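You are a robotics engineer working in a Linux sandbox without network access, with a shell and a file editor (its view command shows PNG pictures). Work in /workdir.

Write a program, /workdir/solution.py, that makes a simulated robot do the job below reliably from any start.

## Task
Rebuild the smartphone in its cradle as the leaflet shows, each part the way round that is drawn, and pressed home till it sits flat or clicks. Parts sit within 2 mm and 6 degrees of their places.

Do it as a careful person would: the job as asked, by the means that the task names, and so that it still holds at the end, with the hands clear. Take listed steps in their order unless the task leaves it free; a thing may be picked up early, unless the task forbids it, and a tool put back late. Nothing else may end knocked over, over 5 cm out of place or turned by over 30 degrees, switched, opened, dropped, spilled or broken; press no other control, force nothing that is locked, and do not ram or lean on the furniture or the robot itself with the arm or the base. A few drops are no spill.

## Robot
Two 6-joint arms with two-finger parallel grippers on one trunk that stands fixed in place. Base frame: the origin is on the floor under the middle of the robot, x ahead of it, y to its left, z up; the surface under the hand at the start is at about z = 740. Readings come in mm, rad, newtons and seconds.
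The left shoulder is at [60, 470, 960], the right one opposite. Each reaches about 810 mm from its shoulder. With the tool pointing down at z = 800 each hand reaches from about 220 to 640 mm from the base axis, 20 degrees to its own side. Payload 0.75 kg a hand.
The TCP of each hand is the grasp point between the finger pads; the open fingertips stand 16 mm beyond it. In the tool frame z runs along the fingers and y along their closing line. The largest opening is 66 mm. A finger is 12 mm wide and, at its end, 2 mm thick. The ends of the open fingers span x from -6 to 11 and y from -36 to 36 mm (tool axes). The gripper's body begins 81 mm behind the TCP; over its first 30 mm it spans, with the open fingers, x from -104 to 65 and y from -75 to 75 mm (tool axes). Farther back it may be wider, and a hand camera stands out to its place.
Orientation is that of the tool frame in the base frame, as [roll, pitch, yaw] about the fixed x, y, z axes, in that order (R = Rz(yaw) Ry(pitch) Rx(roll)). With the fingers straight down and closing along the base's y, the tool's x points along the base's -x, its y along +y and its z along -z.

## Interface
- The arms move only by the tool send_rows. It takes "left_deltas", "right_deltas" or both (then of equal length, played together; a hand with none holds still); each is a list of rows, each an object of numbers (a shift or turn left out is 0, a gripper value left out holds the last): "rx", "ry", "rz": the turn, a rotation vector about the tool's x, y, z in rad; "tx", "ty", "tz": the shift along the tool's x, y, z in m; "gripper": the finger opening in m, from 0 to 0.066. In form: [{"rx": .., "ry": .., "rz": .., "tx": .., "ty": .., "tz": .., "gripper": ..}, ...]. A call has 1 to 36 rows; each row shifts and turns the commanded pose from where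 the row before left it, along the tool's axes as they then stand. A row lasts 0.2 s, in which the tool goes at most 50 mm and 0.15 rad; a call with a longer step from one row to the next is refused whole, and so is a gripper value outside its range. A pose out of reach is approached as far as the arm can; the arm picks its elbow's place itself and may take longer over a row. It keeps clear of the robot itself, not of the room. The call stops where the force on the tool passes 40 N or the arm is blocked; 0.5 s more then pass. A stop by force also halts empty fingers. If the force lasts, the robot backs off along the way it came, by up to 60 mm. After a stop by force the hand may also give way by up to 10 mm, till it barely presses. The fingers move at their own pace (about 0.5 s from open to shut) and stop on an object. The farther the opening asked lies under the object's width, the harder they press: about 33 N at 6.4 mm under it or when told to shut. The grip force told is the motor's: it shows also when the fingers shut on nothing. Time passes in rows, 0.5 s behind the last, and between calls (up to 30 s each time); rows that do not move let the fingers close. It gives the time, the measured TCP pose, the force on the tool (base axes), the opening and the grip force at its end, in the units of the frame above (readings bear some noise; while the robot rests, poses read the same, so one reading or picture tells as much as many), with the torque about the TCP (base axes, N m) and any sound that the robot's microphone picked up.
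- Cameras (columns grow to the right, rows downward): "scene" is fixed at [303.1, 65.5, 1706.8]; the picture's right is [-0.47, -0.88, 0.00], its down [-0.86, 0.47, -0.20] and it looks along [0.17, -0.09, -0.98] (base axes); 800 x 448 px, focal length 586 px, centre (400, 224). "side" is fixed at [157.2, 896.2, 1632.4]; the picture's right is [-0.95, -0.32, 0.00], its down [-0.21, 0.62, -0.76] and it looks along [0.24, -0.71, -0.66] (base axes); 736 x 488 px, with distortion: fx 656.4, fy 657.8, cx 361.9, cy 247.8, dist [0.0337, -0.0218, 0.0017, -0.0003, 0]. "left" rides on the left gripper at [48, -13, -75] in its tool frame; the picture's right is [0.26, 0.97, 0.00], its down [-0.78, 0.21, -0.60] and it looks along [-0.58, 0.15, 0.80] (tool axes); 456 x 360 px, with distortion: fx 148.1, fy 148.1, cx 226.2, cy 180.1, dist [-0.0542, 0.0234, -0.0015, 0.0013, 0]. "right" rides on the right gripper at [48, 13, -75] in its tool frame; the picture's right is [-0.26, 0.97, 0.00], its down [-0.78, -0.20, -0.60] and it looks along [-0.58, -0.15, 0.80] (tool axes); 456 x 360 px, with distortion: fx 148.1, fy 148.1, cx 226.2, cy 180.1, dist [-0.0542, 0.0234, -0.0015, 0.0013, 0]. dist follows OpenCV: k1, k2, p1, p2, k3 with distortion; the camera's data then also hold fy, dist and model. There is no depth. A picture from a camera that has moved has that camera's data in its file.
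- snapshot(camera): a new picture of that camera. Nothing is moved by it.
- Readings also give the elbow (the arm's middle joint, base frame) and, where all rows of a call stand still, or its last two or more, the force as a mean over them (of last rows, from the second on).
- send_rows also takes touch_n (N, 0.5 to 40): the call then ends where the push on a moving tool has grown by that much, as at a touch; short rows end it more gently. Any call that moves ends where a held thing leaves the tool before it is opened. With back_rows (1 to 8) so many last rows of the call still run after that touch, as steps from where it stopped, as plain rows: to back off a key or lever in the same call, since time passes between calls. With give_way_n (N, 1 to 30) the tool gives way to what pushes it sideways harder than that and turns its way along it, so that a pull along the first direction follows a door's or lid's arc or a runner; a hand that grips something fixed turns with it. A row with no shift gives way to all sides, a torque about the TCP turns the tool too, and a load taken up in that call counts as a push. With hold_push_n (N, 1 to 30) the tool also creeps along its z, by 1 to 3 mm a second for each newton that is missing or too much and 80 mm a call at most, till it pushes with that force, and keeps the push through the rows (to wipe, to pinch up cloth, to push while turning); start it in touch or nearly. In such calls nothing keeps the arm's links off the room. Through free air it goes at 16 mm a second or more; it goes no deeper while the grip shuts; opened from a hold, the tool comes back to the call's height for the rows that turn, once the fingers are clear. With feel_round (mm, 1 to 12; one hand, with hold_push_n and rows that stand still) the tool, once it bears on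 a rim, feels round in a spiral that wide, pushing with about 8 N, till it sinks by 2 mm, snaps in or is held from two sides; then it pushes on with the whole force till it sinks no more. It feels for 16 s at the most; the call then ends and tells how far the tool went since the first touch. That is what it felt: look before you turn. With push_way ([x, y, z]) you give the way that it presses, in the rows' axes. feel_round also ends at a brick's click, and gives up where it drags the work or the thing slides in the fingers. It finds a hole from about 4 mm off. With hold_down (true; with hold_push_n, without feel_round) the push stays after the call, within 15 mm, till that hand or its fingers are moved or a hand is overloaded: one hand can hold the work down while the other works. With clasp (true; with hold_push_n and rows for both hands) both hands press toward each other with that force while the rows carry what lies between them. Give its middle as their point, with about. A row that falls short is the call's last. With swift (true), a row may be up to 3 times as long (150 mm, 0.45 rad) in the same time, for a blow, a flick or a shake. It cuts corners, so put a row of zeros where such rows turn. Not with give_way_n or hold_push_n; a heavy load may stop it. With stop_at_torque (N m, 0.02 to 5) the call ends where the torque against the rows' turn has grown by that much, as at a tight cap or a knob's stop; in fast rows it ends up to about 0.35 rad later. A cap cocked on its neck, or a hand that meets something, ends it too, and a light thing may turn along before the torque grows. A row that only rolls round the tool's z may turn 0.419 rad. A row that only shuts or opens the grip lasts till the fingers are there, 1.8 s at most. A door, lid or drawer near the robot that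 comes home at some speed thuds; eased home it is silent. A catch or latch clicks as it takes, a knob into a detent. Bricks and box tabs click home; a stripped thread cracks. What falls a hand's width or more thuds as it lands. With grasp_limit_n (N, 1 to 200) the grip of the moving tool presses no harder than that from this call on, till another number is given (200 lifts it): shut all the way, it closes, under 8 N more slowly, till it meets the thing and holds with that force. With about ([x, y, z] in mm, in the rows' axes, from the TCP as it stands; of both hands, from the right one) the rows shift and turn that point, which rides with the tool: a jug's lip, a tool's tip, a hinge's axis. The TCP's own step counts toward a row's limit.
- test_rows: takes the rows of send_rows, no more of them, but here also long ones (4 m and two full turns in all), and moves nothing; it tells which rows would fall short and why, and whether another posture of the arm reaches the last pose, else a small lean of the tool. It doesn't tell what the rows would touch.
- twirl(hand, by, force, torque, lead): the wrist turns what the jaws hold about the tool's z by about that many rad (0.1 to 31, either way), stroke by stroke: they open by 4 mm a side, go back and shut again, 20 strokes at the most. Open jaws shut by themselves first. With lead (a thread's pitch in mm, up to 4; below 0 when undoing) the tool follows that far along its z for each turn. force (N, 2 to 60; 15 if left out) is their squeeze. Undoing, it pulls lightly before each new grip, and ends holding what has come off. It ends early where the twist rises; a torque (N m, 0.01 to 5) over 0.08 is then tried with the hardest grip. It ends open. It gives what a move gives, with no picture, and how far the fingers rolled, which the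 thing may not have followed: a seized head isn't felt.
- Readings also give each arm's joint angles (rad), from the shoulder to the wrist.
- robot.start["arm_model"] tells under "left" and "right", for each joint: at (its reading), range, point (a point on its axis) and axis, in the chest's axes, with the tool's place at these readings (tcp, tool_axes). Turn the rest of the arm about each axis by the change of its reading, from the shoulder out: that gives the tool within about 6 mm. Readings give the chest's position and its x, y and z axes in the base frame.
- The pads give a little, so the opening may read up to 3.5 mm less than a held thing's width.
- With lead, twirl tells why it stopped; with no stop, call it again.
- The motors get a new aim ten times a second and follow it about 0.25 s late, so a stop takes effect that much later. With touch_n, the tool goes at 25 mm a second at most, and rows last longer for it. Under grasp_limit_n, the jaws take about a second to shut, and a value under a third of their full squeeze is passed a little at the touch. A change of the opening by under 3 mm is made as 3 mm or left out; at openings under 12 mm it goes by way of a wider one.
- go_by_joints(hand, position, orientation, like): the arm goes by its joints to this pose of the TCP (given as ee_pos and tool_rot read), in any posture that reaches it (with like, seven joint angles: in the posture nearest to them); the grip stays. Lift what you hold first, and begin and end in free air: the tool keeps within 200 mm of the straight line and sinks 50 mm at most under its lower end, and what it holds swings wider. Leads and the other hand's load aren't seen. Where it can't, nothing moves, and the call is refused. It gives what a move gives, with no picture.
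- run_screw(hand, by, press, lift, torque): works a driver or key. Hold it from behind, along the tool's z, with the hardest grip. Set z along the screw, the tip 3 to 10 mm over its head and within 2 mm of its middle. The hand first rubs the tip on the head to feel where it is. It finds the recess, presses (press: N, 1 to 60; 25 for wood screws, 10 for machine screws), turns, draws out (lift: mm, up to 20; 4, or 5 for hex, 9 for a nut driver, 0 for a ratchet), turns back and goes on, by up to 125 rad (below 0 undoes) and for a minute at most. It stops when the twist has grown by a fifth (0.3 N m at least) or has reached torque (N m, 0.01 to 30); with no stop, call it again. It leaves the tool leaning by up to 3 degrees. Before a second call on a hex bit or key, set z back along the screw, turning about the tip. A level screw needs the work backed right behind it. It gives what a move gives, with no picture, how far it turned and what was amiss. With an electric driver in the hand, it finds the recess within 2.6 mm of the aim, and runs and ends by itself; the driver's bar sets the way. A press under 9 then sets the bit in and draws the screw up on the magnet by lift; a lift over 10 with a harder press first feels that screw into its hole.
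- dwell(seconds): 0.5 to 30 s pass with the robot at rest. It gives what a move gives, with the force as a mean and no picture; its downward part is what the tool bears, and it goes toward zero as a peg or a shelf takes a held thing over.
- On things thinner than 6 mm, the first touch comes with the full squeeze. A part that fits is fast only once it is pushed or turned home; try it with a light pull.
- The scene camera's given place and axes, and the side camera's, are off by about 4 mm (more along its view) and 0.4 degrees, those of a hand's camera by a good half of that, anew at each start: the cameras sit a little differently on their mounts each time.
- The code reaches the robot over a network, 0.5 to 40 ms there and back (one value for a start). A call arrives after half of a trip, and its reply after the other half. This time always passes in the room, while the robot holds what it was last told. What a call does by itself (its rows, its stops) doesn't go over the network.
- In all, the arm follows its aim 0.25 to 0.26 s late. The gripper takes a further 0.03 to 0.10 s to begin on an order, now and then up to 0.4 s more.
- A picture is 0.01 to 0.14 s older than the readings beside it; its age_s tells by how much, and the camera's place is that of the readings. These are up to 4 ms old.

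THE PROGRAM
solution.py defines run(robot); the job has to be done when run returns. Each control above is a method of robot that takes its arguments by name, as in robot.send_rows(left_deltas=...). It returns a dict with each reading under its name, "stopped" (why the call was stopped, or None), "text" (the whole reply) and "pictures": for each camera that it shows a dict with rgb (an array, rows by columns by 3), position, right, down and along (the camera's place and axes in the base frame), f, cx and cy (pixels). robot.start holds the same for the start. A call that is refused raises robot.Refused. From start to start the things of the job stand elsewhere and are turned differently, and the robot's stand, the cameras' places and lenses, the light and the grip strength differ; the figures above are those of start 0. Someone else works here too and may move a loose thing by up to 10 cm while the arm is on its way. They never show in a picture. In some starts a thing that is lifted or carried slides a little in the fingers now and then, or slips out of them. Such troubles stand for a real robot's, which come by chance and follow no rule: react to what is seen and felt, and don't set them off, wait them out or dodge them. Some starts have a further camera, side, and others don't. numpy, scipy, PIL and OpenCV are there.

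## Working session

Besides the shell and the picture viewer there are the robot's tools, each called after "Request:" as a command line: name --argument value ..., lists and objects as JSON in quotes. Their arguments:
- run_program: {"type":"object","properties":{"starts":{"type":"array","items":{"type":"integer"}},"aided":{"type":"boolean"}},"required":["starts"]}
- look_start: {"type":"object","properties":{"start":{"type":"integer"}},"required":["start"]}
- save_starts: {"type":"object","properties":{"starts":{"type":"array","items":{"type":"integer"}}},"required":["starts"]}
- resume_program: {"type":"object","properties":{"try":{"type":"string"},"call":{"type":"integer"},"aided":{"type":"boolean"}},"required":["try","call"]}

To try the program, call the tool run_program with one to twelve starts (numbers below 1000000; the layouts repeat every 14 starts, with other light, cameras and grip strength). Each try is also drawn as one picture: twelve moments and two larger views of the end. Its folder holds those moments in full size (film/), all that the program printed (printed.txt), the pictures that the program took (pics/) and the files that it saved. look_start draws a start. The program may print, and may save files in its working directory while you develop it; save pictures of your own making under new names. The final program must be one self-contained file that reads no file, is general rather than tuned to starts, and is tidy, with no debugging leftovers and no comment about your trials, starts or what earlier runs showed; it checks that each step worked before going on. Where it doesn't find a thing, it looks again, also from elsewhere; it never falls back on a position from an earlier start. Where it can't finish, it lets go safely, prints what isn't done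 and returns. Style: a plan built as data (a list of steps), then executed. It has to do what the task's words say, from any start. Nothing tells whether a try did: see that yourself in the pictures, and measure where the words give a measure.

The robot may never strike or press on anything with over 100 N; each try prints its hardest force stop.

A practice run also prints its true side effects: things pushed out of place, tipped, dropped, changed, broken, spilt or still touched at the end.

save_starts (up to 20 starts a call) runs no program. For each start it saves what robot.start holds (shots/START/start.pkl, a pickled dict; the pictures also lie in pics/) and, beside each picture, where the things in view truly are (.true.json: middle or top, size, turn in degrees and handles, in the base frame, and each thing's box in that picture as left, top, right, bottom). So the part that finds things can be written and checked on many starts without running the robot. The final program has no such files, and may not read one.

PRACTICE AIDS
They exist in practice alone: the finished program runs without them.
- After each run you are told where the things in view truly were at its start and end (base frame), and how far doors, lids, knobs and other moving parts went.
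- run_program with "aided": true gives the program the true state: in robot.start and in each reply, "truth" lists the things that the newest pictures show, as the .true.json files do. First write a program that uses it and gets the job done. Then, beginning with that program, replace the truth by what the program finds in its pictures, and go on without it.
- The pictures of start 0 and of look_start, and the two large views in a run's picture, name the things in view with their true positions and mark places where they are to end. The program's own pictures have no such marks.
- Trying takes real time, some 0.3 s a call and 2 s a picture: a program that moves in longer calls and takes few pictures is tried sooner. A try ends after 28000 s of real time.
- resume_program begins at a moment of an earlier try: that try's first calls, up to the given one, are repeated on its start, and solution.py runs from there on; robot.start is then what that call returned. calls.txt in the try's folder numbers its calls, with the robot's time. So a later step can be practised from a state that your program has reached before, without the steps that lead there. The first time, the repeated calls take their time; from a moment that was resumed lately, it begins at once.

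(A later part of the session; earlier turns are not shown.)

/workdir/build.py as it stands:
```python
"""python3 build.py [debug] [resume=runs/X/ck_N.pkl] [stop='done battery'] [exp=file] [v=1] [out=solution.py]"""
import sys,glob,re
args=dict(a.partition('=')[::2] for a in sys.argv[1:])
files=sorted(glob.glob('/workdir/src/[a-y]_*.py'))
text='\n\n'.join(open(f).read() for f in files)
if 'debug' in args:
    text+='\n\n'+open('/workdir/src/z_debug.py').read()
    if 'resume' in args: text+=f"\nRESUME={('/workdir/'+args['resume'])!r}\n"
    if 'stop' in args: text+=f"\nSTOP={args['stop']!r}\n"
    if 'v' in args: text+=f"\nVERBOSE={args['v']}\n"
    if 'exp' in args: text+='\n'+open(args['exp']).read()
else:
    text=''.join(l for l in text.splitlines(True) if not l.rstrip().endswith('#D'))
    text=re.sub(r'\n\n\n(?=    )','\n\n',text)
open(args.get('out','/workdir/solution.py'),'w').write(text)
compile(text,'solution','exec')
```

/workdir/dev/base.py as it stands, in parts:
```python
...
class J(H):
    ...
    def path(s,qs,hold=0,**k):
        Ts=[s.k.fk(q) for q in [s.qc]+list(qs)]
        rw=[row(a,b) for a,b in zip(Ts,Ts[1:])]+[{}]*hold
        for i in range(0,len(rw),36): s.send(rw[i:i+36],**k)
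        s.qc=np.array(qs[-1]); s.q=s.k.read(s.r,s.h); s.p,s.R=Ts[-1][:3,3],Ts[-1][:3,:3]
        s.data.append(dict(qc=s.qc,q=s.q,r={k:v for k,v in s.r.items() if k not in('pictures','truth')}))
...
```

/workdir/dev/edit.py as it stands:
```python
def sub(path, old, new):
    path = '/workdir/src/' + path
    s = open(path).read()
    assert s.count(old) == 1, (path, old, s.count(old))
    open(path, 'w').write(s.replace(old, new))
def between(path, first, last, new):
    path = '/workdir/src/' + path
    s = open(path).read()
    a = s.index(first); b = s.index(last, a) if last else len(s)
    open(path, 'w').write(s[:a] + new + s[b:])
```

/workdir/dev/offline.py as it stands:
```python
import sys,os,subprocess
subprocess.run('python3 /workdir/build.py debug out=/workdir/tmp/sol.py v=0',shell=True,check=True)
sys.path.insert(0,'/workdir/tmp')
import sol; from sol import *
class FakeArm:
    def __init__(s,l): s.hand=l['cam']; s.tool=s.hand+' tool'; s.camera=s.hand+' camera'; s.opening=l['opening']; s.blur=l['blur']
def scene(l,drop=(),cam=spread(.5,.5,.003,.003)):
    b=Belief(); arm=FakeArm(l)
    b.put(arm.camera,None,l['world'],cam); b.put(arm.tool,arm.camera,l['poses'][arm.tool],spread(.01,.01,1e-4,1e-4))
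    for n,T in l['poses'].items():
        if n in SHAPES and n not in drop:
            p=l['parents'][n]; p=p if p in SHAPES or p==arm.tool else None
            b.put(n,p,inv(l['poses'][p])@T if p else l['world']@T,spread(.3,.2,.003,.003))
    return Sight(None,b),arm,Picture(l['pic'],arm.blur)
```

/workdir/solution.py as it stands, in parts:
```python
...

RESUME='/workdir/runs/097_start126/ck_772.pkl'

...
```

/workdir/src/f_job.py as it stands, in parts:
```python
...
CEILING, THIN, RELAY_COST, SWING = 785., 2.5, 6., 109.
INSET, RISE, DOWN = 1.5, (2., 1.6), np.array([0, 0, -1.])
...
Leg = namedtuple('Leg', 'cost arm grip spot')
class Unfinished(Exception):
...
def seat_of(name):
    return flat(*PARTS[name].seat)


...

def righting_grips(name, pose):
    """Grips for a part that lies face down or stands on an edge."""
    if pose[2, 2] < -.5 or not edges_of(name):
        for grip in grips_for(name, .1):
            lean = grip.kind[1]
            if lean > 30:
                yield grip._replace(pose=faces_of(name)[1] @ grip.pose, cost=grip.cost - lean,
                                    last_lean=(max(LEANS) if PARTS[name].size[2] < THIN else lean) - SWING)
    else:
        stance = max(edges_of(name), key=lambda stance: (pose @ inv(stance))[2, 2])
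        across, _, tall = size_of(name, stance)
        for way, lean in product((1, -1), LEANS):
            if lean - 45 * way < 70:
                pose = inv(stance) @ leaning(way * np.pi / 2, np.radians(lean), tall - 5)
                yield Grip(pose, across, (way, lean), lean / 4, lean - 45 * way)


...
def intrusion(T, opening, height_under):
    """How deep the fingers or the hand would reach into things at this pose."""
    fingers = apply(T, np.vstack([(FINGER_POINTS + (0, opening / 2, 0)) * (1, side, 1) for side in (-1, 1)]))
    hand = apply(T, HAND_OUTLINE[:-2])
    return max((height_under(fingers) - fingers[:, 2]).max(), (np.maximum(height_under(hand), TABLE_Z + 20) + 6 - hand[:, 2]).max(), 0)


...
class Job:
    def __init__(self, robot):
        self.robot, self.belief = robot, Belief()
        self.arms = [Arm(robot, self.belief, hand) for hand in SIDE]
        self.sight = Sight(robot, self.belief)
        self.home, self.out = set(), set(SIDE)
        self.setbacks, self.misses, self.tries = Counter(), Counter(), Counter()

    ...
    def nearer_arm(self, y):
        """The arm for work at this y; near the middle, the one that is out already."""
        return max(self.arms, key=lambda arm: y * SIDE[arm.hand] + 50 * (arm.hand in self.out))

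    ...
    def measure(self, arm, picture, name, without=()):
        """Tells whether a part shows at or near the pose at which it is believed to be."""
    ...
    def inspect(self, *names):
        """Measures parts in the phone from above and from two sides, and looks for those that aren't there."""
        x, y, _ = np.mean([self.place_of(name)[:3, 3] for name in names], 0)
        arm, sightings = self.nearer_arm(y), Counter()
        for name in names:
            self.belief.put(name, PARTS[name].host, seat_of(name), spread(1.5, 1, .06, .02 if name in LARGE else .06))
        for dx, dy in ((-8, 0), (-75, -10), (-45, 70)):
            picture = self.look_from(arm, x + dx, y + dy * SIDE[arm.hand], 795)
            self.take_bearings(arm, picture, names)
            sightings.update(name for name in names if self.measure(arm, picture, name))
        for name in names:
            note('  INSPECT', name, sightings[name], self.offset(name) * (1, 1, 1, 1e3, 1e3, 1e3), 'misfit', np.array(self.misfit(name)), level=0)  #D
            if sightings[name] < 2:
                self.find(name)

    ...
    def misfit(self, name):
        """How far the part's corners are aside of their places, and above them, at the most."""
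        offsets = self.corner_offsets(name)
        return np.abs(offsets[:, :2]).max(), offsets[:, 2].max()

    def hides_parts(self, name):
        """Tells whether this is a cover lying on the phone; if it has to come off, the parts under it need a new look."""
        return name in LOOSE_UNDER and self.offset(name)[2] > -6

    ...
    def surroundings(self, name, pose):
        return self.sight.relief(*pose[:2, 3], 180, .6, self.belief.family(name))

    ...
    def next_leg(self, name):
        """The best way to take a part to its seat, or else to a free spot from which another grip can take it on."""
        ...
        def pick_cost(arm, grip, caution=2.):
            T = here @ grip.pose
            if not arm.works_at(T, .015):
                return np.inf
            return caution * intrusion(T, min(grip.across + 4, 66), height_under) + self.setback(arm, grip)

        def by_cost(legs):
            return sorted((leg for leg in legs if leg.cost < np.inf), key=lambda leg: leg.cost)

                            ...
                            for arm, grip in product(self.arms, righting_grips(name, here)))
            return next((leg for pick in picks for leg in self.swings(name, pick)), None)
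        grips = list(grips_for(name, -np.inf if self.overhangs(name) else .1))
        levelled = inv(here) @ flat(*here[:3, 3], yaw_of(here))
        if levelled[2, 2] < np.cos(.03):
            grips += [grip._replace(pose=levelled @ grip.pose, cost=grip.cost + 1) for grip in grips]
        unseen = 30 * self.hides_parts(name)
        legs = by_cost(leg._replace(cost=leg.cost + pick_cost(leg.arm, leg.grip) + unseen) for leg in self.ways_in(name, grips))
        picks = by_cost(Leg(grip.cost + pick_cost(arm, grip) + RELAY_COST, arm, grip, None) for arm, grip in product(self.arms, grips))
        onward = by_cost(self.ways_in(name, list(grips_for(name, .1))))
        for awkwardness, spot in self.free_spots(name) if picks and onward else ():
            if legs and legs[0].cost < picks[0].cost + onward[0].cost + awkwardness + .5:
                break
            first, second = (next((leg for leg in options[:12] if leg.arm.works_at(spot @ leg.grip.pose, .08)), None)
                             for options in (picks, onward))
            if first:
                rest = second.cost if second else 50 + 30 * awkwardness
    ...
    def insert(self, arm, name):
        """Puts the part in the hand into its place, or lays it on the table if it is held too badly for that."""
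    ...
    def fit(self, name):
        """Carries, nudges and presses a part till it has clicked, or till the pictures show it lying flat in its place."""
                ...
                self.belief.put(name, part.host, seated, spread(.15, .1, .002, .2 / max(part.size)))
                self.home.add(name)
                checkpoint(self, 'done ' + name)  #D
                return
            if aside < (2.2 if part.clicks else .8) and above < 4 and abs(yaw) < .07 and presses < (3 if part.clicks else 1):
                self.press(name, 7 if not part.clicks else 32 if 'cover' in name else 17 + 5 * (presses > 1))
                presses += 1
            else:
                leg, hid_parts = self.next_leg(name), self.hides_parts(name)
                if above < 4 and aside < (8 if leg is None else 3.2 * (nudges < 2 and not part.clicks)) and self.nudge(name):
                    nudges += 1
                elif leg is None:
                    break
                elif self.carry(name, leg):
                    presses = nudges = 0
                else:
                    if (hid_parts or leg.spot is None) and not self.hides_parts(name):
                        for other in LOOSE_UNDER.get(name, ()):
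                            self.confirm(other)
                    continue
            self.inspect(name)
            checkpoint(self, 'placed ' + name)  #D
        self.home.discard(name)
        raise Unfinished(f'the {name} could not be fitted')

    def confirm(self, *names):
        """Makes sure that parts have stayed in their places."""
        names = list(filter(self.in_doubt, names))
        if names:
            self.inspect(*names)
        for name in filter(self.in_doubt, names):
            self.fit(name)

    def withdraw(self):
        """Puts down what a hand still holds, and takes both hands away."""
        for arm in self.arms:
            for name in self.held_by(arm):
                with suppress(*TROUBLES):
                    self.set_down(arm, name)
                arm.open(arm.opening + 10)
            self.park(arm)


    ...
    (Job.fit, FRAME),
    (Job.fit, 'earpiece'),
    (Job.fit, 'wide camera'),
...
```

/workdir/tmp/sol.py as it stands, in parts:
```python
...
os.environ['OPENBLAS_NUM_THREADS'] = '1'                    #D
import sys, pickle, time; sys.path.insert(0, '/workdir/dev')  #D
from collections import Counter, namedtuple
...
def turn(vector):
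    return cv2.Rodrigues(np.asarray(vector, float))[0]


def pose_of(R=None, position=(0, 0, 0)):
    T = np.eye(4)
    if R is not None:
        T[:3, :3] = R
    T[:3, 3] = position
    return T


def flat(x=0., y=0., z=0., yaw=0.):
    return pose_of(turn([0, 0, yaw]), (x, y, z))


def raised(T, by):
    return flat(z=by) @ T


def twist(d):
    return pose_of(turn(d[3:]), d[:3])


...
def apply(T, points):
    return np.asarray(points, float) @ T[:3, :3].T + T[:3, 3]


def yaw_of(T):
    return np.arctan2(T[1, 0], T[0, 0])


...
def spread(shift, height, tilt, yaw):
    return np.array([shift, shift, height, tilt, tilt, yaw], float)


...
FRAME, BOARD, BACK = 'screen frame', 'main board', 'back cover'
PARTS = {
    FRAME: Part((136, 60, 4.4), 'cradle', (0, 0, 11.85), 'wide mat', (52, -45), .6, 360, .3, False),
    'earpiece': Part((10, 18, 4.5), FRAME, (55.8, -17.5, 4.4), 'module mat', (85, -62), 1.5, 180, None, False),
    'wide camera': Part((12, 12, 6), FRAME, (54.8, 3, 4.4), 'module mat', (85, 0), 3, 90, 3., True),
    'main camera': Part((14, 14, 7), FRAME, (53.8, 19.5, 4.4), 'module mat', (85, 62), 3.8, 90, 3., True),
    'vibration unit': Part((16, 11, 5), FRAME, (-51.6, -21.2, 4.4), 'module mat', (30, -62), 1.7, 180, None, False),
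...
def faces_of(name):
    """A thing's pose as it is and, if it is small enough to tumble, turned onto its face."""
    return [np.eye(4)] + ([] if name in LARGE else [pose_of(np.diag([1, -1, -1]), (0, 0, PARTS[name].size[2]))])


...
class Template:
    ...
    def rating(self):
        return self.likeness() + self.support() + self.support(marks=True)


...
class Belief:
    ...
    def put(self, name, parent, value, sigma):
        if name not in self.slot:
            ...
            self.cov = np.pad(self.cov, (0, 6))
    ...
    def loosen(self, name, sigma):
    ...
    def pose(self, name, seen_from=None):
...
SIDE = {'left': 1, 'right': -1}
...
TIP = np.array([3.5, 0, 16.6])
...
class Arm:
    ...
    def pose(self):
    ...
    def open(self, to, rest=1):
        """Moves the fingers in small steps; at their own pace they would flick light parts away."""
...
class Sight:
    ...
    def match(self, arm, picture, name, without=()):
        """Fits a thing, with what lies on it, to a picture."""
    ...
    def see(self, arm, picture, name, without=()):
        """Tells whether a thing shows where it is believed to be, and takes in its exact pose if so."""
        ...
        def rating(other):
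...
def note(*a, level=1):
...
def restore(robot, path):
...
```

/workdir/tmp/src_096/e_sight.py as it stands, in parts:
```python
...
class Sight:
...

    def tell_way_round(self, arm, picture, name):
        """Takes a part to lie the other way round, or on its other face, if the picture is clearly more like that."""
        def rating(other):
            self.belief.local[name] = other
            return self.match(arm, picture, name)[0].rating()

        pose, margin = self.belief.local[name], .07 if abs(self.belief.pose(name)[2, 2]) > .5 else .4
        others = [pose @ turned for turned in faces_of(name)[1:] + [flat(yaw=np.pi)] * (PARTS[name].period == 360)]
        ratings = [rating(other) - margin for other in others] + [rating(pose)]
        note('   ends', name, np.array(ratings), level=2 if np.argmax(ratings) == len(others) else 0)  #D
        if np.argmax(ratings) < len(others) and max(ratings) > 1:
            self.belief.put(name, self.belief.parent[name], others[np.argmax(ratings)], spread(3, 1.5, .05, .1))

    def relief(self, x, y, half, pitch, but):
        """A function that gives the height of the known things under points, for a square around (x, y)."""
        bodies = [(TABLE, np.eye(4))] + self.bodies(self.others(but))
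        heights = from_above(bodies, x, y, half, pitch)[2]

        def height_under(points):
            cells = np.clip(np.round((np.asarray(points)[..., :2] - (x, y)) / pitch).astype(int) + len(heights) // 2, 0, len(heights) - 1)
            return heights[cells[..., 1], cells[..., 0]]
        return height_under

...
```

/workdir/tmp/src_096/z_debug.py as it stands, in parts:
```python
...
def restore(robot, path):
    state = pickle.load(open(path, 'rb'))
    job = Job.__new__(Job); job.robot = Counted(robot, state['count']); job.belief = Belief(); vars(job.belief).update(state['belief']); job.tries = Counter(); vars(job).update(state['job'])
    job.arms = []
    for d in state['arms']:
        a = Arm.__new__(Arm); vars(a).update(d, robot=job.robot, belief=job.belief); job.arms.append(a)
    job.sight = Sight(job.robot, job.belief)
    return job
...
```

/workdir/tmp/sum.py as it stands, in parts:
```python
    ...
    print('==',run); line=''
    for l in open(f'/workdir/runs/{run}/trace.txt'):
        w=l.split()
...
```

```bash
cd /workdir; cp tmp/src_096/f_job.py src/f_job.py; cat > tmp/ed.py <<'EOF'
from edit import *
sub('f_job.py', '''def righting_grips(name, pose):
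''', '''def canted(grips, height):
    """These grips with the hand tipped sideways, so that it reaches farther, as far as a part of this height allows."""
    for grip, angle in product(grips, np.radians((-18, -12, -6, 6, 12, 18))):
        tip, step = apply(grip.pose, TIP), grip.across * abs(np.sin(angle))
        R = turn(np.cross(grip.pose[:3, 1], DOWN) * angle)
        if step < height - 1.5:
            yield grip._replace(pose=raised(pose_of(R, tip - R @ tip) @ grip.pose, step / 4), cost=grip.cost + 6 + 2 * step)


def righting_grips(name, pose):
''')
sub('f_job.py', '''        picks = by_cost(Leg(grip.cost + pick_cost(arm, grip) + RELAY_COST''', '''        grips += list(canted(grips, PARTS[name].size[2]))
        picks = by_cost(Leg(grip.cost + pick_cost(arm, grip) + RELAY_COST''')
EOF
PYTHONPATH=dev python3 tmp/ed.py
cat > tmp/xs.py <<'EOF'
def tell(job, name):
    for t in job.robot.truth:
        if t['name'].replace('flat ', '').startswith(name): note('TRUTH', name, t['centre'], t['yaw'], t['tilt'], t['foot_top_z'], level=-1)
def experiment(job):
    job.confirm('earpiece'); tell(job, 'earpiece')
EOF
cat > tmp/oc.py <<'EOF'
import sys; sys.path.insert(0,'/workdir/dev')
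from offline import *
class R: start=None; Refused=Exception
job=restore(R(),'/workdir/runs/097_start126/ck_772.pkl')
for off in ([-1.08,3.77,.56,.074,-.01,.062],[0,-3.5,.8,-.1,0,0],[3,0,.8,0,-.15,0],[-3,0,.8,0,.15,0.1],[0,0,1.5,0,0,.7]):
  for dy in (0,-50,-100,50):
    b=job.belief; c=b.local['cradle'].copy(); b.local['cradle']=flat(0,dy)@c
    b.put('earpiece',FRAME,seat_of('earpiece')@twist(np.array(off,float)),spread(.1,.1,.01,.01))
    t=time.process_time(); leg=job.next_leg('earpiece')
    print(off,dy,'%.1fs'%(time.process_time()-t), leg and (leg.arm.hand, round(leg.cost,1), leg.grip.kind, leg.grip.across, 'cant %.0f'%np.degrees(np.arcsin((b.pose('earpiece')@leg.grip.pose)[2,1])), 'intr %.1f'%intrusion(b.pose('earpiece')@leg.grip.pose, leg.grip.across+4, job.surroundings('earpiece',b.pose('earpiece'))), leg.spot is not None))
    b.local['cradle']=c
EOF
python3 tmp/oc.py
```

```text
[-1.08, 3.77, 0.56, 0.074, -0.01, 0.062] 0 0.6s None
[-1.08, 3.77, 0.56, 0.074, -0.01, 0.062] -50 0.6s ('right', np.float64(24.1), (0, 44), 18, 'cant -4', 'intr 3.4', True)
[-1.08, 3.77, 0.56, 0.074, -0.01, 0.062] -100 0.5s ('right', np.float64(8.5), (0, 28), 18, 'cant -4', 'intr 3.4', False)
[-1.08, 3.77, 0.56, 0.074, -0.01, 0.062] 50 0.5s ('left', np.float64(11.6), (0, 36), 18, 'cant -4', 'intr 3.4', False)
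[0, -3.5, 0.8, -0.1, 0, 0] 0 0.6s ('left', np.float64(28.5), (0, 44), 18, 'cant 12', 'intr 0.0', True)
[0, -3.5, 0.8, -0.1, 0, 0] -50 0.7s ('right', np.float64(28.1), (0, 44), 18, 'cant -6', 'intr 0.0', True)
[0, -3.5, 0.8, -0.1, 0, 0] -100 0.6s ('right', np.float64(1.4), (0, 28), 18, 'cant -0', 'intr 0.0', False)
[0, -3.5, 0.8, -0.1, 0, 0] 50 0.6s ('left', np.float64(1.6), (0, 28), 18, 'cant 6', 'intr 0.0', False)
[3, 0, 0.8, 0, -0.15, 0] 0 0.7s ('left', np.float64(24.7), (3, 36), 10, 'cant -20', 'intr 0.2', True)
[3, 0, 0.8, 0, -0.15, 0] -50 0.6s ('right', np.float64(22.9), (0, 36), 18, 'cant -6', 'intr 0.2', True)
[3, 0, 0.8, 0, -0.15, 0] -100 0.6s ('right', np.float64(0.0), (1, 28), 10, 'cant 8', 'intr 0.0', False)
[3, 0, 0.8, 0, -0.15, 0] 50 0.6s ('left', np.float64(5.1), (0, 28), 18, 'cant 0', 'intr 1.7', False)
[-3, 0, 0.8, 0, 0.15, 0.1] 0 0.6s ('left', np.float64(36.5), (3, 44), 10, 'cant -12', 'intr 3.3', True)
[-3, 0, 0.8, 0, 0.15, 0.1] -50 0.6s ('right', np.float64(19.2), (0, 44), 18, 'cant -0', 'intr 0.0', True)
[-3, 0, 0.8, 0, 0.15, 0.1] -100 0.5s ('right', np.float64(4.1), (0, 36), 18, 'cant -0', 'intr 0.0', False)
[-3, 0, 0.8, 0, 0.15, 0.1] 50 0.5s ('left', np.float64(7.7), (0, 36), 18, 'cant -0', 'intr 0.0', True)
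[0, 0, 1.5, 0, 0, 0.7] 0 0.5s ('left', np.float64(14.2), (3, 36), 10, 'cant 0', 'intr 0.0', True)
[0, 0, 1.5, 0, 0, 0.7] -50 0.4s ('right', np.float64(27.1), (0, 44), 18, 'cant -6', 'intr 0.0', True)
[0, 0, 1.5, 0, 0, 0.7] -100 0.4s ('right', np.float64(16.5), (0, 36), 18, 'cant -6', 'intr 0.0', True)
[0, 0, 1.5, 0, 0, 0.7] 50 0.4s ('left', np.float64(0.0), (3, 28), 10, 'cant 0', 'intr 0.0', False)
```

```bash
cd /workdir; cat > tmp/ed.py <<'EOF'
from edit import *
between('f_job.py', 'def canted(', 'def righting_grips(', '''def canted(grips, height):
    """These grips with the hand swung sideways about its fingertips, to reach farther, as far as a part of this height allows."""
    for grip, angle in product(grips, np.radians((-24, -16, -8, 8, 16, 24))):
        pose = grip.pose @ pose_of(None, TIP) @ pose_of(turn([angle, 0, 0])) @ pose_of(None, -TIP)
        step = grip.across * abs(pose[2, 1])
        if step < height - 1:
            yield grip._replace(pose=raised(pose, step / 4), cost=grip.cost + 6 + 2 * step)


''')
EOF
PYTHONPATH=dev python3 tmp/ed.py; python3 tmp/oc.py | cut -c1-130 | awk 'NR%4==1 || NR%4==2'; python3 build.py debug resume=runs/097_start126/ck_772.pkl exp=tmp/xs.py v=1
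```

```text
[-1.08, 3.77, 0.56, 0.074, -0.01, 0.062] 0 0.5s ('left', np.float64(31.3), (3, 36), 10, 'cant -14', 'intr 3.3', True)
[-1.08, 3.77, 0.56, 0.074, -0.01, 0.062] -50 0.5s ('right', np.float64(24.1), (0, 44), 18, 'cant -4', 'intr 3.4', True)
[0, -3.5, 0.8, -0.1, 0, 0] 0 0.5s ('left', np.float64(25.1), (0, 36), 18, 'cant 12', 'intr 0.4', True)
[0, -3.5, 0.8, -0.1, 0, 0] -50 0.5s ('right', np.float64(24.1), (1, 28), 10, 'cant 14', 'intr 0.0', True)
[3, 0, 0.8, 0, -0.15, 0] 0 0.6s ('left', np.float64(25.7), (3, 28), 10, 'cant -22', 'intr 0.6', True)
[3, 0, 0.8, 0, -0.15, 0] -50 0.6s ('right', np.float64(21.1), (1, 36), 10, 'cant 15', 'intr 0.0', True)
[-3, 0, 0.8, 0, 0.15, 0.1] 0 0.6s ('left', np.float64(34.3), (3, 44), 10, 'cant -3', 'intr 2.7', True)
[-3, 0, 0.8, 0, 0.15, 0.1] -50 0.6s ('right', np.float64(19.2), (0, 44), 18, 'cant -0', 'intr 0.0', True)
[0, 0, 1.5, 0, 0, 0.7] 0 0.3s ('left', np.float64(14.2), (3, 36), 10, 'cant 0', 'intr 0.0', True)
[0, 0, 1.5, 0, 0, 0.7] -50 0.4s ('right', np.float64(22.9), (0, 36), 18, 'cant -7', 'intr 0.0', True)
```

Request:
resume_program --try "097_start126" --call 772 --aided true

```text
start 126: the program ran to its end; ended at 1612 s after 164 calls; force stops 0; side effects: none; picture: runs/099_start126/film.png
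truly, at the start (base frame, mm): screen frame middle [553.0, 212.0, 756.0], turned -92.0 degrees; earpiece middle [559.0, -226.0, 755.0], turned -86.0 degrees; loudspeaker middle [496.0, -106.0, 756.0], turned -86.0 degrees; vibration unit middle [504.0, -230.0, 756.0], turned -86.0 degrees; main board middle [416.0, 217.0, 755.0], turned -92.0 degrees; flat battery pack middle [420.0, 307.0, 756.0], turned -92.0 degrees; main camera middle [551.0, -102.0, 756.0], turned -86.0 degrees; wide camera middle [555.0, -164.0, 756.0], turned -86.0 degrees; charging socket block middle [500.0, -168.0, 756.0], turned -86.0 degrees; chip shield middle [443.0, -137.0, 754.0], turned -86.0 degrees; card reader middle [447.0, -207.0, 754.0], turned -86.0 degrees; board cover middle [385.0, -131.0, 754.0], turned -86.0 degrees; speaker cover middle [391.0, -220.0, 754.0], turned -86.0 degrees; back cover middle [399.0, 62.0, 744.0], turned 5.0 degrees; module mat middle [470.0, -170.0, 746.0], turned -86.0 degrees; wide parts mat middle [503.0, 259.0, 746.0], turned -92.0 degrees
truly, at the end (base frame, mm): screen frame middle [540.0, 46.0, 761.0], turned -90.0 degrees; earpiece middle [595.0, 28.0, 764.0], turned -90.0 degrees; loudspeaker middle [488.0, 61.0, 765.0], turned -90.0 degrees; vibration unit middle [488.0, 24.0, 765.0], turned -89.0 degrees; main board middle [571.0, 45.0, 764.0], turned -90.0 degrees; flat battery pack middle [528.0, 46.0, 765.0], turned -90.0 degrees; main camera middle [594.0, 65.0, 766.0], turned -91.0 degrees; wide camera middle [595.0, 48.0, 766.0], turned -137.0 degrees; board cover middle [571.0, 46.0, 768.0], turned -92.0 degrees; speaker cover middle [488.0, 46.0, 768.0], turned -90.0 degrees; back cover middle [399.0, 62.0, 744.0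], turned 5.0 degrees; wide parts mat middle [503.0, 259.0, 746.0], turned -92.0 degrees; wide plug middle [355.0, -458.0, 744.0], turned -90.0 degrees; leaflet middle [777.0, 58.0, 873.0], turned -91.0 degrees; charging lead middle [266.0, -511.0, 742.0]; module mat middle [470.0, -170.0, 746.0], turned -86.0 degrees
earpiece [-1.28  3.7   0.85 63.58  0.36 63.01]
   OFFSET earpiece [-1.29  3.76  0.79 76.51  3.27 68.7 ]
   at [-0.99  0.18 -1.01] opening 14
   shut [-0.61  1.91 -1.01] width 5.1 of 10
LEG earpiece left cost 34.9 heading -90 lean 36 to [400.   -40.    -0.26]
   OFFSET earpiece [  0.81   3.4    0.64  86.04   1.26 162.22]
   OFFSET earpiece [  0.94   3.29   0.41  98.96   4.27 168.01]
   at [-0.68 -0.2  -1.28] opening 14
   shut [-1.4   0.42 -0.33] width 9.3 of 10
CK 816 held earpiece t=1425 truth [597.0, 30.0, 785.0] yaw -74.0 tilt 9 [782.0, 789.0]
   room 10
LEG earpiece left cost 9.4 heading 0 lean 28 tilt [ 0. 10.]
   at [0.18 0.56 0.14] opening 36
   shut [-1.09  1.2  -0.04] width 16.9 of 18
CK 842 held earpiece t=1471 truth [391.0, -41.0, 763.0] yaw -97.0 tilt 1 [761.0, 766.0]
NEWS 1486.8 ['heard: pop']
   OFFSET earpiece [  -5.02    0.45    1.6  -177.91 -168.61    1.7 ]
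  DRAWN earpiece True corner [-4.83 -0.22 -0.82] [-178. -169.    2.] worst [-4.89 -0.26]
   OFFSET earpiece [  -0.83   -0.67    1.72 -188.87 -180.72    1.89]
  DRAWN earpiece True corner [-0.62  0.93 -0.86] [-189. -181.    2.] worst [-0.67  0.88]
   room 3.5
  INSPECT earpiece 3 [ -0.17  -3.13   0.99 -88.35  -9.14  46.37] misfit [3.4  1.82]
CK 877 placed earpiece t=1522 truth [596.0, 25.0, 765.0] yaw -88.0 tilt 8 [762.0, 769.0]
LEG earpiece left cost 24.8 heading 0 lean 36 to [400. -40.   0.]
   OFFSET earpiece [ -0.01  -3.26   0.76 -89.46  -8.02  47.03]
   OFFSET earpiece [ -0.01  -3.3    0.76 -88.48  -7.61  48.59]
   at [0.61 0.62 0.12] opening 22
   shut [1.13 1.79 0.71] width 16.9 of 18
CK 891 held earpiece t=1546 truth [594.0, 23.0, 787.0] yaw -92.0 tilt 8 [784.0, 791.0]
   room 10
LEG earpiece left cost 8.0 heading 0 lean 28 tilt [0. 8.]
   at [ 0.44 -0.59 -0.03] opening 36
   shut [-0.27  1.42 -0.6 ] width 16.8 of 18
CK 914 held earpiece t=1580 truth [391.0, -44.0, 767.0] yaw -94.0 tilt 0 [765.0, 770.0]
   OFFSET earpiece [   1.6    -1.72    9.83 -137.42 -195.95    0.68]
   OFFSET earpiece [  -0.39   -0.73    0.84 -152.71 -179.56    9.08]
  DRAWN earpiece True corner [-0.27  0.95 -1.42] [-153. -180.    9.] worst [-0.32  0.91]
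   room 3.5
  INSPECT earpiece 3 [-0.34 -0.2  -0.31 25.8   0.54 25.53] misfit [ 0.57 -0.08]
CK 936 placed earpiece t=1612 truth [595.0, 28.0, 764.0] yaw -90.0 tilt 0 [762.0, 767.0]
CK 936 done earpiece t=1612 truth [595.0, 28.0, 764.0] yaw -90.0 tilt 0 [762.0, 767.0]
TRUTH earpiece [595.0, 28.0, 764.0] -90.0 0 [762.0, 767.0]
END calls 936 pictures 33 cpu 17
```

```bash
cd /workdir; cat > tmp/ed.py <<'EOF'
from edit import *
between('f_job.py', '    def confirm(', '    def withdraw(', '''    def confirm(self, *names):
        """Makes sure that parts have stayed in their places, and does so again once one of them has been put back."""
        for _ in range(5):
            doubtful, handlings = list(filter(self.in_doubt, names)), self.handlings
            if doubtful:
                self.inspect(*doubtful)
            for name in filter(self.in_doubt, doubtful):
                self.fit(name)
            if self.handlings == handlings:
                return
        raise Unfinished(f'the {" and the ".join(names)} would not stay in place')

''')
sub('f_job.py', "        self.home, self.out = set(), set(SIDE)\n", "        self.home, self.out, self.handlings = set(), set(SIDE), 0\n")
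sub('f_job.py', """                leg, hid_parts = self.next_leg(name), self.hides_parts(name)
""", """                leg, hid_parts = self.next_leg(name), self.hides_parts(name)
                self.handlings += 1
""")
sub('z_debug.py', "job.tries = Counter(); ", "job.tries = Counter(); job.handlings = 0; ")
EOF
PYTHONPATH=dev python3 tmp/ed.py
cat > tmp/xs.py <<'EOF'
def tell(job, name):
    for t in job.robot.truth:
        if t['name'].replace('flat ', '').startswith(name): note('TRUTH', name, t['centre'], t['yaw'], t['tilt'], t['foot_top_z'], level=-1)
def experiment(job):
    job.confirm('earpiece', 'wide camera', 'main camera'); job.fit(BACK)
EOF
python3 build.py debug resume=runs/099_start126/ck_936.pkl exp=tmp/xs.py v=0
```

```text
(no output)
```

Request:
resume_program --try "099_start126" --call 936 --aided true

```text
start 126: the program ran to its end; ended at 1780 s after 93 calls; force stops 0; side effects: none; picture: runs/100_start126/film.png
truly, at the start (base frame, mm): screen frame middle [553.0, 212.0, 756.0], turned -92.0 degrees; earpiece middle [559.0, -226.0, 755.0], turned -86.0 degrees; loudspeaker middle [496.0, -106.0, 756.0], turned -86.0 degrees; vibration unit middle [504.0, -230.0, 756.0], turned -86.0 degrees; main board middle [416.0, 217.0, 755.0], turned -92.0 degrees; flat battery pack middle [420.0, 307.0, 756.0], turned -92.0 degrees; main camera middle [551.0, -102.0, 756.0], turned -86.0 degrees; wide camera middle [555.0, -164.0, 756.0], turned -86.0 degrees; charging socket block middle [500.0, -168.0, 756.0], turned -86.0 degrees; chip shield middle [443.0, -137.0, 754.0], turned -86.0 degrees; card reader middle [447.0, -207.0, 754.0], turned -86.0 degrees; board cover middle [385.0, -131.0, 754.0], turned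 -86.0 degrees; speaker cover middle [391.0, -220.0, 754.0], turned -86.0 degrees; back cover middle [399.0, 62.0, 744.0], turned 5.0 degrees; module mat middle [470.0, -170.0, 746.0], turned -86.0 degrees; wide parts mat middle [503.0, 259.0, 746.0], turned -92.0 degrees
truly, at the end (base frame, mm): screen frame middle [540.0, 45.0, 761.0], turned -90.0 degrees; earpiece middle [596.0, 27.0, 764.0], turned -90.0 degrees; main board middle [572.0, 45.0, 764.0], turned -90.0 degrees; flat battery pack middle [529.0, 45.0, 765.0], turned -90.0 degrees; main camera middle [594.0, 65.0, 766.0], turned -91.0 degrees; wide camera middle [595.0, 48.0, 765.0], turned -137.0 degrees; board cover middle [572.0, 45.0, 768.0], turned -92.0 degrees; speaker cover middle [489.0, 45.0, 768.0], turned -90.0 degrees; back cover middle [540.0, 45.0, 766.0], turned -90.0 degrees; wide parts mat middle [503.0, 259.0, 746.0], turned -92.0 degrees; wide plug middle [355.0, -458.0, 744.0], turned -90.0 degrees; charging lead middle [266.0, -511.0, 742.0]; module mat middle [470.0, -170.0, 746.0], turned -86.0 degrees; narrow plug middle [355.0, -562.0, 744.0], turned -90.0 degrees; leaflet middle [777.0, 58.0, 873.0], turned -91.0 degrees; cased phone middle [511.0, -545.0, 776.0], turned -90.0 degrees
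  INSPECT earpiece 3 [-0.46  0.11  0.12 31.01 13.83 30.37] misfit [0.74 0.47]
  INSPECT wide camera 3 [  0.03  -0.33   1.12  -3.58 -41.58  12.63] misfit [0.41 1.39]
  INSPECT main camera 3 [ -0.29   0.17  -0.08  -0.91  -0.54 -15.05] misfit [ 0.4  -0.07]
CK 942 done earpiece t=1622 truth [595.0, 28.0, 764.0] yaw -90.0 tilt 0 [762.0, 767.0]
  PRESSED wide camera 7 True
  INSPECT wide camera 3 [ -0.15   0.07   0.41   2.7  -34.85  -7.45] misfit [0.19 0.63]
CK 955 done wide camera t=1644 truth [595.0, 48.0, 765.0] yaw -137.0 tilt 0 [762.0, 768.0]
  HOVER back cover 0 lift 0.0 [-0.12  0.39  1.29] [ 3. -2.  5.]
  INSPECT back cover 3 [ 0.36 -0.25 -0.12  3.83 -3.36  3.88] misfit [0.52 0.22]
  PRESSED back cover 17 True
  INSPECT back cover 3 [ 0.75 -0.61 -1.07  6.49 -4.05  1.49] misfit [ 0.8 -0.6]
CK 1029 done back cover t=1780 truth [540.0, 45.0, 766.0] yaw -90.0 tilt 0 [762.0, 771.0]
END calls 1029 pictures 19 cpu 17
```

```bash
cd /workdir; cat > tmp/oy.py <<'EOF'
import sys,re; sys.path.insert(0,'/workdir/dev')
from offline import *
def insp(run,name):
    idx=[];out=[]
    for line in open(f'/workdir/runs/{run}/trace.txt'):
        m=re.match(r'\s+picture (\d+)',line)
        if m: idx.append(int(m[1]))
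        if line.startswith('  INSPECT '+name): out.append(idx[-3:])
    return out
for run in sys.argv[2:]:
  L=pickle.load(open(f'/workdir/runs/{run}/log.pkl','rb'))
  for name in sys.argv[1].split(','):
    for tri in insp(run,name)[:1]:
        rows=[]
        for i in tri:
            s,arm,pic=scene(L[i]); b=s.belief
            s.see(arm,pic,'cradle',[name]); s.see(arm,pic,FRAME,[name])
            r=[]
            for yaw in (0,22.5,45,67.5):
                b.put(name,PARTS[name].host,seat_of(name)@flat(z=.8,yaw=np.radians(yaw)),spread(1.5,1,.06,.1))
                t,f=s.match(arm,pic,name); r.append((t.rating(),np.degrees(f[2][5])+yaw))
            rows.append(r)
        rows=np.array(rows)
        print(run,name,' | '.join(' '.join('%.2f'%a for a,_ in r) for r in rows),' yaw',rows[:,:,1].mean(0).round())
EOF
python3 tmp/oy.py 'wide camera' 100_start126 097_start12{4,6,7,8,9} 097_start13{0,1,2,3,4,5};  python3 tmp/oy.py 'main camera' 097_start12{6,7,8}
```

```text
100_start126 wide camera 1.92 1.99 2.06 1.99 | 2.06 2.25 2.38 2.18 | 2.22 2.24 2.23 2.16  yaw [-0. 24. 44. 67.]
097_start124 wide camera 2.21 2.10 1.99 2.06 | 2.24 2.02 1.87 2.00 | 2.23 2.06 1.89 2.07  yaw [-0. 20. 45. 69.]
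097_start126 wide camera 2.22 2.06 1.88 2.11 | 2.40 2.22 2.03 2.21 | 2.27 2.09 1.90 2.12  yaw [-1. 19. 44. 71.]
097_start127 wide camera 2.30 2.05 1.83 2.09 | 2.36 2.14 1.98 2.16 | 2.27 2.10 1.94 2.12  yaw [-1. 20. 44. 69.]
097_start128 wide camera 2.29 2.12 1.93 2.08 | 2.34 2.10 2.02 2.12 | 2.28 2.08 1.94 2.08  yaw [ 0. 21. 46. 71.]
097_start129 wide camera 2.23 2.02 1.85 2.10 | 2.36 2.18 2.03 2.17 | 2.30 2.12 1.94 2.08  yaw [-1. 19. 44. 70.]
097_start130 wide camera 2.30 2.15 1.96 2.10 | 2.36 2.10 2.02 2.14 | 2.32 2.13 1.92 2.09  yaw [ 2. 21. 46. 71.]
097_start131 wide camera 2.26 2.05 1.96 1.99 | 2.24 1.97 1.87 2.03 | 2.14 1.96 1.82 1.97  yaw [ 1. 21. 46. 70.]
097_start132 wide camera 2.28 2.17 2.02 2.13 | 2.41 2.23 2.11 2.20 | 2.39 2.22 2.01 2.24  yaw [ 0. 19. 45. 71.]
097_start133 wide camera 2.35 2.13 2.04 2.18 | 2.43 2.23 2.07 2.21 | 2.43 2.23 2.07 2.24  yaw [-0. 20. 44. 71.]
097_start134 wide camera 2.29 2.15 1.88 2.11 | 2.41 2.09 1.99 2.20 | 2.32 2.10 1.85 2.00  yaw [ 0. 21. 45. 72.]
097_start135 wide camera 2.15 2.09 1.96 2.02 | 2.37 2.26 2.10 2.23 | 2.45 2.28 2.08 2.32  yaw [-0. 19. 44. 71.]
097_start126 main camera 2.49 2.20 1.98 2.24 | 2.43 2.19 1.99 2.19 | 2.44 2.26 1.98 2.19  yaw [-0. 17. 44. 72.]
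097_start127 main camera 2.47 2.15 1.94 2.07 | 2.45 2.17 1.94 2.08 | 2.38 2.15 1.91 2.04  yaw [ 0. 19. 44. 69.]
097_start128 main camera 2.48 2.11 1.97 2.19 | 2.43 2.10 1.93 2.13 | 2.31 2.05 1.99 2.22  yaw [-0. 21. 46. 71.]
```

```bash
cd /workdir; cat > tmp/ed.py <<'EOF'
from edit import *
between('e_sight.py', '    def tell_way_round(', '    def relief(', '''    def rating_at(self, arm, picture, name, pose):
        """How much the picture is like a part at this pose on its parent."""
        believed, self.belief.local[name] = self.belief.local[name], pose
        rating = self.match(arm, picture, name)[0].rating()
        self.belief.local[name] = believed
        return rating

    def tell_way_round(self, arm, picture, name):
        """Takes a part to lie the other way round, or on its other face, if the picture is clearly more like that."""
        pose, margin = self.belief.local[name], .07 if abs(self.belief.pose(name)[2, 2]) > .5 else .4
        others = [pose @ turned for turned in faces_of(name)[1:] + [flat(yaw=np.pi)] * (PARTS[name].period == 360)]
        ratings = [self.rating_at(arm, picture, name, other) - margin for other in others] + [self.rating_at(arm, picture, name, pose)]
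        note('   ends', name, np.array(ratings), level=2 if np.argmax(ratings) == len(others) else 0)  #D
        if np.argmax(ratings) < len(others) and max(ratings) > 1:
            self.belief.put(name, self.belief.parent[name], others[np.argmax(ratings)], spread(3, 1.5, .05, .1))

    def square_yaw(self, arm, picture, name):
        """A complex number whose angle is four times a square part's yaw on its parent; its round lens fits at any yaw."""
        pose = self.belief.local[name]
        return sum(self.rating_at(arm, picture, name, pose @ flat(yaw=i * np.pi / 8 - yaw_of(pose))) * 1j ** i for i in range(4))

''')
sub('f_job.py', "        arm, sightings = self.nearer_arm(y), Counter()\n", "        arm, sightings, yaws = self.nearer_arm(y), Counter(), Counter()\n")
sub('f_job.py', """            sightings.update(name for name in names if self.measure(arm, picture, name))
""", """            seen = [name for name in names if self.measure(arm, picture, name)]
            sightings.update(seen)
            yaws.update({name: self.sight.square_yaw(arm, picture, name) for name in seen if PARTS[name].period == 90})
        for name, fourfold in yaws.items():
            note('  SQUARE', name, '%.2f %.1f' % (abs(fourfold), np.degrees(np.angle(fourfold) / 4)), level=0)  #D
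            self.belief.local[name] = self.belief.local[name] @ flat(yaw=np.angle(fourfold) / 4 - yaw_of(self.belief.local[name]))
""")
sub('f_job.py', """                            self.confirm(other)
                    continue
""", """                            self.confirm(other)
                    if self.misfit(name)[0] > 3:
                        continue
""")
EOF
PYTHONPATH=dev python3 tmp/ed.py; python3 build.py debug resume=runs/099_start126/ck_936.pkl exp=tmp/xs.py v=0
```

```text
(no output)
```

Request:
resume_program --try "099_start126" --call 936 --aided true

```text
start 126: the program ran to its end; ended at 1981 s after 202 calls; force stops 0; side effects: none; picture: runs/101_start126/film.png
truly, at the start (base frame, mm): screen frame middle [553.0, 212.0, 756.0], turned -92.0 degrees; earpiece middle [559.0, -226.0, 755.0], turned -86.0 degrees; loudspeaker middle [496.0, -106.0, 756.0], turned -86.0 degrees; vibration unit middle [504.0, -230.0, 756.0], turned -86.0 degrees; main board middle [416.0, 217.0, 755.0], turned -92.0 degrees; flat battery pack middle [420.0, 307.0, 756.0], turned -92.0 degrees; main camera middle [551.0, -102.0, 756.0], turned -86.0 degrees; wide camera middle [555.0, -164.0, 756.0], turned -86.0 degrees; charging socket block middle [500.0, -168.0, 756.0], turned -86.0 degrees; chip shield middle [443.0, -137.0, 754.0], turned -86.0 degrees; card reader middle [447.0, -207.0, 754.0], turned -86.0 degrees; board cover middle [385.0, -131.0, 754.0], turned -86.0 degrees; speaker cover middle [391.0, -220.0, 754.0], turned -86.0 degrees; back cover middle [399.0, 62.0, 744.0], turned 5.0 degrees; module mat middle [470.0, -170.0, 746.0], turned -86.0 degrees; wide parts mat middle [503.0, 259.0, 746.0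], turned -92.0 degrees
truly, at the end (base frame, mm): screen frame middle [540.0, 45.0, 761.0], turned -90.0 degrees; loudspeaker middle [488.0, 61.0, 765.0], turned -90.0 degrees; flat battery pack middle [529.0, 45.0, 765.0], turned -90.0 degrees; speaker cover middle [489.0, 45.0, 768.0], turned -90.0 degrees; back cover middle [540.0, 45.0, 766.0], turned -90.0 degrees; wide parts mat middle [503.0, 259.0, 746.0], turned -92.0 degrees; wide plug middle [355.0, -458.0, 744.0], turned -90.0 degrees; charging lead middle [266.0, -511.0, 742.0]; module mat middle [470.0, -170.0, 746.0], turned -86.0 degrees; narrow plug middle [355.0, -562.0, 744.0], turned -90.0 degrees; leaflet middle [777.0, 58.0, 873.0], turned -91.0 degrees; cased phone middle [511.0, -545.0, 776.0], turned -90.0 degrees; cased phone middle [511.0, -637.0, 776.0], turned -90.0 degrees; round cell middle [622.0, 525.0, 778.0], turned -90.0 degrees; shells carton middle [795.0, 435.0, 785.0], turned -87.0 degrees
  SQUARE wide camera 0.47 43.8
  SQUARE main camera 1.48 -0.3
  INSPECT earpiece 3 [-0.36  0.    0.03 18.44 -4.73 27.3 ] misfit [0.61 0.22]
  INSPECT wide camera 3 [  0.04  -0.32   1.15 -14.64 -36.62 765.03] misfit [6.15 1.47]
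  INSPECT main camera 3 [-0.17  0.13 -0.24 -6.38 -6.27 -5.85] misfit [ 0.21 -0.15]
CK 942 done earpiece t=1622 truth [595.0, 28.0, 764.0] yaw -90.0 tilt 0 [762.0, 767.0]
  HOVER wide camera 9 lift 5.6 [ 0.48 -0.64 10.45] [  -2. -247.   -4.]
  SQUARE wide camera 0.54 -6.8
  INSPECT wide camera 3 [  -0.2    -0.04    1.45   -3.25  -16.22 -119.52] misfit [0.96 1.57]
  HOVER wide camera 2 lift 5.5 [-0.17 -0.34  8.99] [-67.  -4.  -6.]
  SQUARE wide camera 0.50 -4.7
  INSPECT wide camera 3 [ -0.28   0.01   1.34   9.22 -35.67 -81.72] misfit [0.79 1.62]
  HOVER wide camera 0 lift 3.2 [0.45 0.57 5.71] [-70.   0.  -0.]
  SQUARE wide camera 0.53 -0.0
  INSPECT wide camera 3 [  0.01  -0.06   1.13  24.71 -41.85  -0.07] misfit [0.07 1.53]
  PRESSED wide camera 12 True
  SQUARE wide camera 0.62 -1.9
  INSPECT wide camera 3 [ -0.11   0.1    0.08  11.54 -28.34 -32.22] misfit [0.31 0.32]
CK 1057 done wide camera t=1834 truth [595.0, 48.0, 765.0] yaw 180.0 tilt 0 [762.0, 768.0]
  INSPECT earpiece 3 [ 0.05  0.24 -0.22 15.92 11.23 11.14] misfit [ 0.3  -0.02]
CK 1063 done earpiece t=1845 truth [596.0, 28.0, 764.0] yaw -90.0 tilt 0 [762.0, 767.0]
  HOVER back cover 0 lift 0.0 [ 0.87 -0.22  1.91] [-1. -1. -1.]
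  INSPECT back cover 3 [ 1.   -0.37 -0.1   6.46 -3.83 -2.95] misfit [1.09 0.36]
  PRESSED back cover 22 True
  INSPECT back cover 3 [ 0.56 -0.31 -1.11  6.09 -1.45 -0.13] misfit [ 0.57 -0.83]
CK 1138 done back cover t=1981 truth [540.0, 45.0, 766.0] yaw -90.0 tilt 0 [762.0, 771.0]
END calls 1138 pictures 43 cpu 44
```

```bash
cd /workdir; grep -E "CK|LEG|shut" runs/101_start126/trace.txt | cut -c1-130 | head -24; cat > tmp/oy.py <<'EOF'
import sys,re,glob; sys.path.insert(0,'/workdir/dev')
from offline import *
def insp(run,name):
    idx=[];out=[]
    for line in open(f'{run}/trace.txt'):
        m=re.match(r'\s+picture (\d+)',line)
        if m: idx.append(int(m[1]))
        if line.startswith('  INSPECT '+name): last=idx[-3:]
        m=re.match(r'CK \d+ placed '+name+r'.*yaw ([-0-9.]+)',line)
        if m: out.append((last,(float(m[1])+45)%90-45))
    return out
res={}
for run in sorted(sum((glob.glob(f'/workdir/runs/{p}_*') for p in sys.argv[1:]),[])):
  L=pickle.load(open(f'{run}/log.pkl','rb'))
  for name in ('wide camera','main camera'):
    for tri,true in insp(run,name):
        tot=0
        for i in tri:
            s,arm,pic=scene(L[i]); b=s.belief
            s.see(arm,pic,'cradle',[name]); s.see(arm,pic,FRAME,[name]); b.loosen(name,spread(1,.7,.05,.05)); s.see(arm,pic,name)
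            tot+=s.square_yaw(arm,pic,name)
        res.setdefault(name,[]).append('%.1f:%.0f/%.0f'%(abs(tot),np.degrees(np.angle(tot)/4),true))
for n,r in res.items(): print(n,' '.join(r))
EOF
python3 tmp/oy.py 092 097 101
```

```text
CK 942 done earpiece t=1622 truth [595.0, 28.0, 764.0] yaw -90.0 tilt 0 [762.0, 767.0]
LEG wide camera left cost 11.3 heading -90 lean 36 tilt [12.  0.]
   shut [-0.09  0.61 -0.32] width 10.7 of 12
CK 958 held wide camera t=1661 truth [593.0, 48.0, 792.0] yaw -137.0 tilt 0 [789.0, 795.0]
CK 983 placed wide camera t=1710 truth [595.0, 48.0, 766.0] yaw 178.0 tilt 0 [763.0, 769.0]
LEG wide camera left cost 11.0 heading 0 lean 36 tilt [0. 4.]
   shut [0.12 0.14 1.43] width 10.7 of 12
CK 995 held wide camera t=1732 truth [593.0, 49.0, 785.0] yaw 172.0 tilt 1 [782.0, 789.0]
CK 1013 placed wide camera t=1761 truth [595.0, 48.0, 766.0] yaw 179.0 tilt 0 [763.0, 769.0]
LEG wide camera left cost 11.5 heading 0 lean 36 tilt [0. 4.]
   shut [-0.31 -0.94 -1.32] width 10.7 of 12
CK 1030 held wide camera t=1792 truth [593.0, 48.0, 786.0] yaw 175.0 tilt 2 [783.0, 789.0]
CK 1044 placed wide camera t=1813 truth [595.0, 48.0, 766.0] yaw 180.0 tilt 0 [763.0, 769.0]
CK 1057 placed wide camera t=1834 truth [595.0, 48.0, 765.0] yaw 180.0 tilt 0 [762.0, 768.0]
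CK 1057 done wide camera t=1834 truth [595.0, 48.0, 765.0] yaw 180.0 tilt 0 [762.0, 768.0]
CK 1063 done earpiece t=1845 truth [596.0, 28.0, 764.0] yaw -90.0 tilt 0 [762.0, 767.0]
LEG back cover right cost 6.1 heading 0 lean 28 to [380.   0.   0.]
   shut [ 0.27 -0.5   0.17] width 58.7 of 60
CK 1082 held back cover t=1883 truth [399.0, 61.0, 768.0] yaw 5.0 tilt 1 [763.0, 773.0]
LEG back cover left cost 0.0 heading 0 lean 28 tilt [0. 0.]
   shut [-0.73  0.75 -0.44] width 58.7 of 60
CK 1103 held back cover t=1926 truth [370.0, -3.0, 772.0] yaw -90.0 tilt 0 [767.0, 776.0]
CK 1122 placed back cover t=1956 truth [541.0, 45.0, 768.0] yaw -90.0 tilt 0 [763.0, 772.0]
CK 1138 placed back cover t=1981 truth [540.0, 45.0, 766.0] yaw -90.0 tilt 0 [762.0, 771.0]
wide camera 1.1:0/-2 1.2:0/-1 1.1:-2/0 1.2:-0/0 1.3:-1/-1 1.2:1/-2 0.9:-4/-1 1.1:1/1 1.0:2/0 1.1:2/0 1.1:-1/0 1.1:1/-1 1.2:1/1 1.2:-3/-1 0.9:-2/-2 1.2:-3/-2 0.9:-1/0 1.0:-2/-1 1.3:-0/0 1.2:0/-1 1.2:-2/-2 1.1:0/0 1.2:-1/0 1.1:-2/0 1.2:-0/0 1.1:-0/1 1.2:0/1 0.9:-1/0 1.1:0/0 1.2:-0/0 1.3:-0/0 1.1:-1/-1 1.1:-0/-1 1.1:-1/0 1.2:-2/0 1.0:2/0 1.2:-0/0 1.1:-2/-1 1.2:-0/-1 1.1:2/1 1.2:-0/1 1.0:-0/-1 1.0:0/-1 0.9:0/0 1.2:-1/-1 1.0:-1/-1 1.3:-1/-1 1.3:2/0 1.3:1/0 0.8:1/-1 1.1:1/-1 0.5:-6/-2 0.4:-5/-1 0.5:0/0 0.6:-2/0
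main camera 1.4:-0/-1 1.5:-1/-1 1.5:-0/0 1.5:0/0 1.2:-2/0 1.3:-2/-1 1.4:0/0 1.4:0/-1 1.4:-1/-1 1.5:-0/-1 1.3:-1/0 1.4:-1/0 1.4:1/0 1.5:0/0 1.4:1/0 1.4:0/1 1.3:-1/-1 1.3:-2/-1 1.5:1/0 1.5:1/0 1.5:1/0 1.5:0/0 1.5:0/0 1.5:1/0 1.5:1/1 1.4:-0/0 1.5:-0/-1 1.5:2/1 1.5:2/1 1.3:-2/-1 1.3:-3/-1 1.4:1/1 1.5:1/1 1.5:-0/0 1.5:-0/0 1.2:-0/0 1.2:-2/0 1.5:1/0 1.5:0/0 1.6:1/0 1.6:0/0 1.3:-1/0 1.3:-2/0 1.5:0/-1 1.5:1/-1
```

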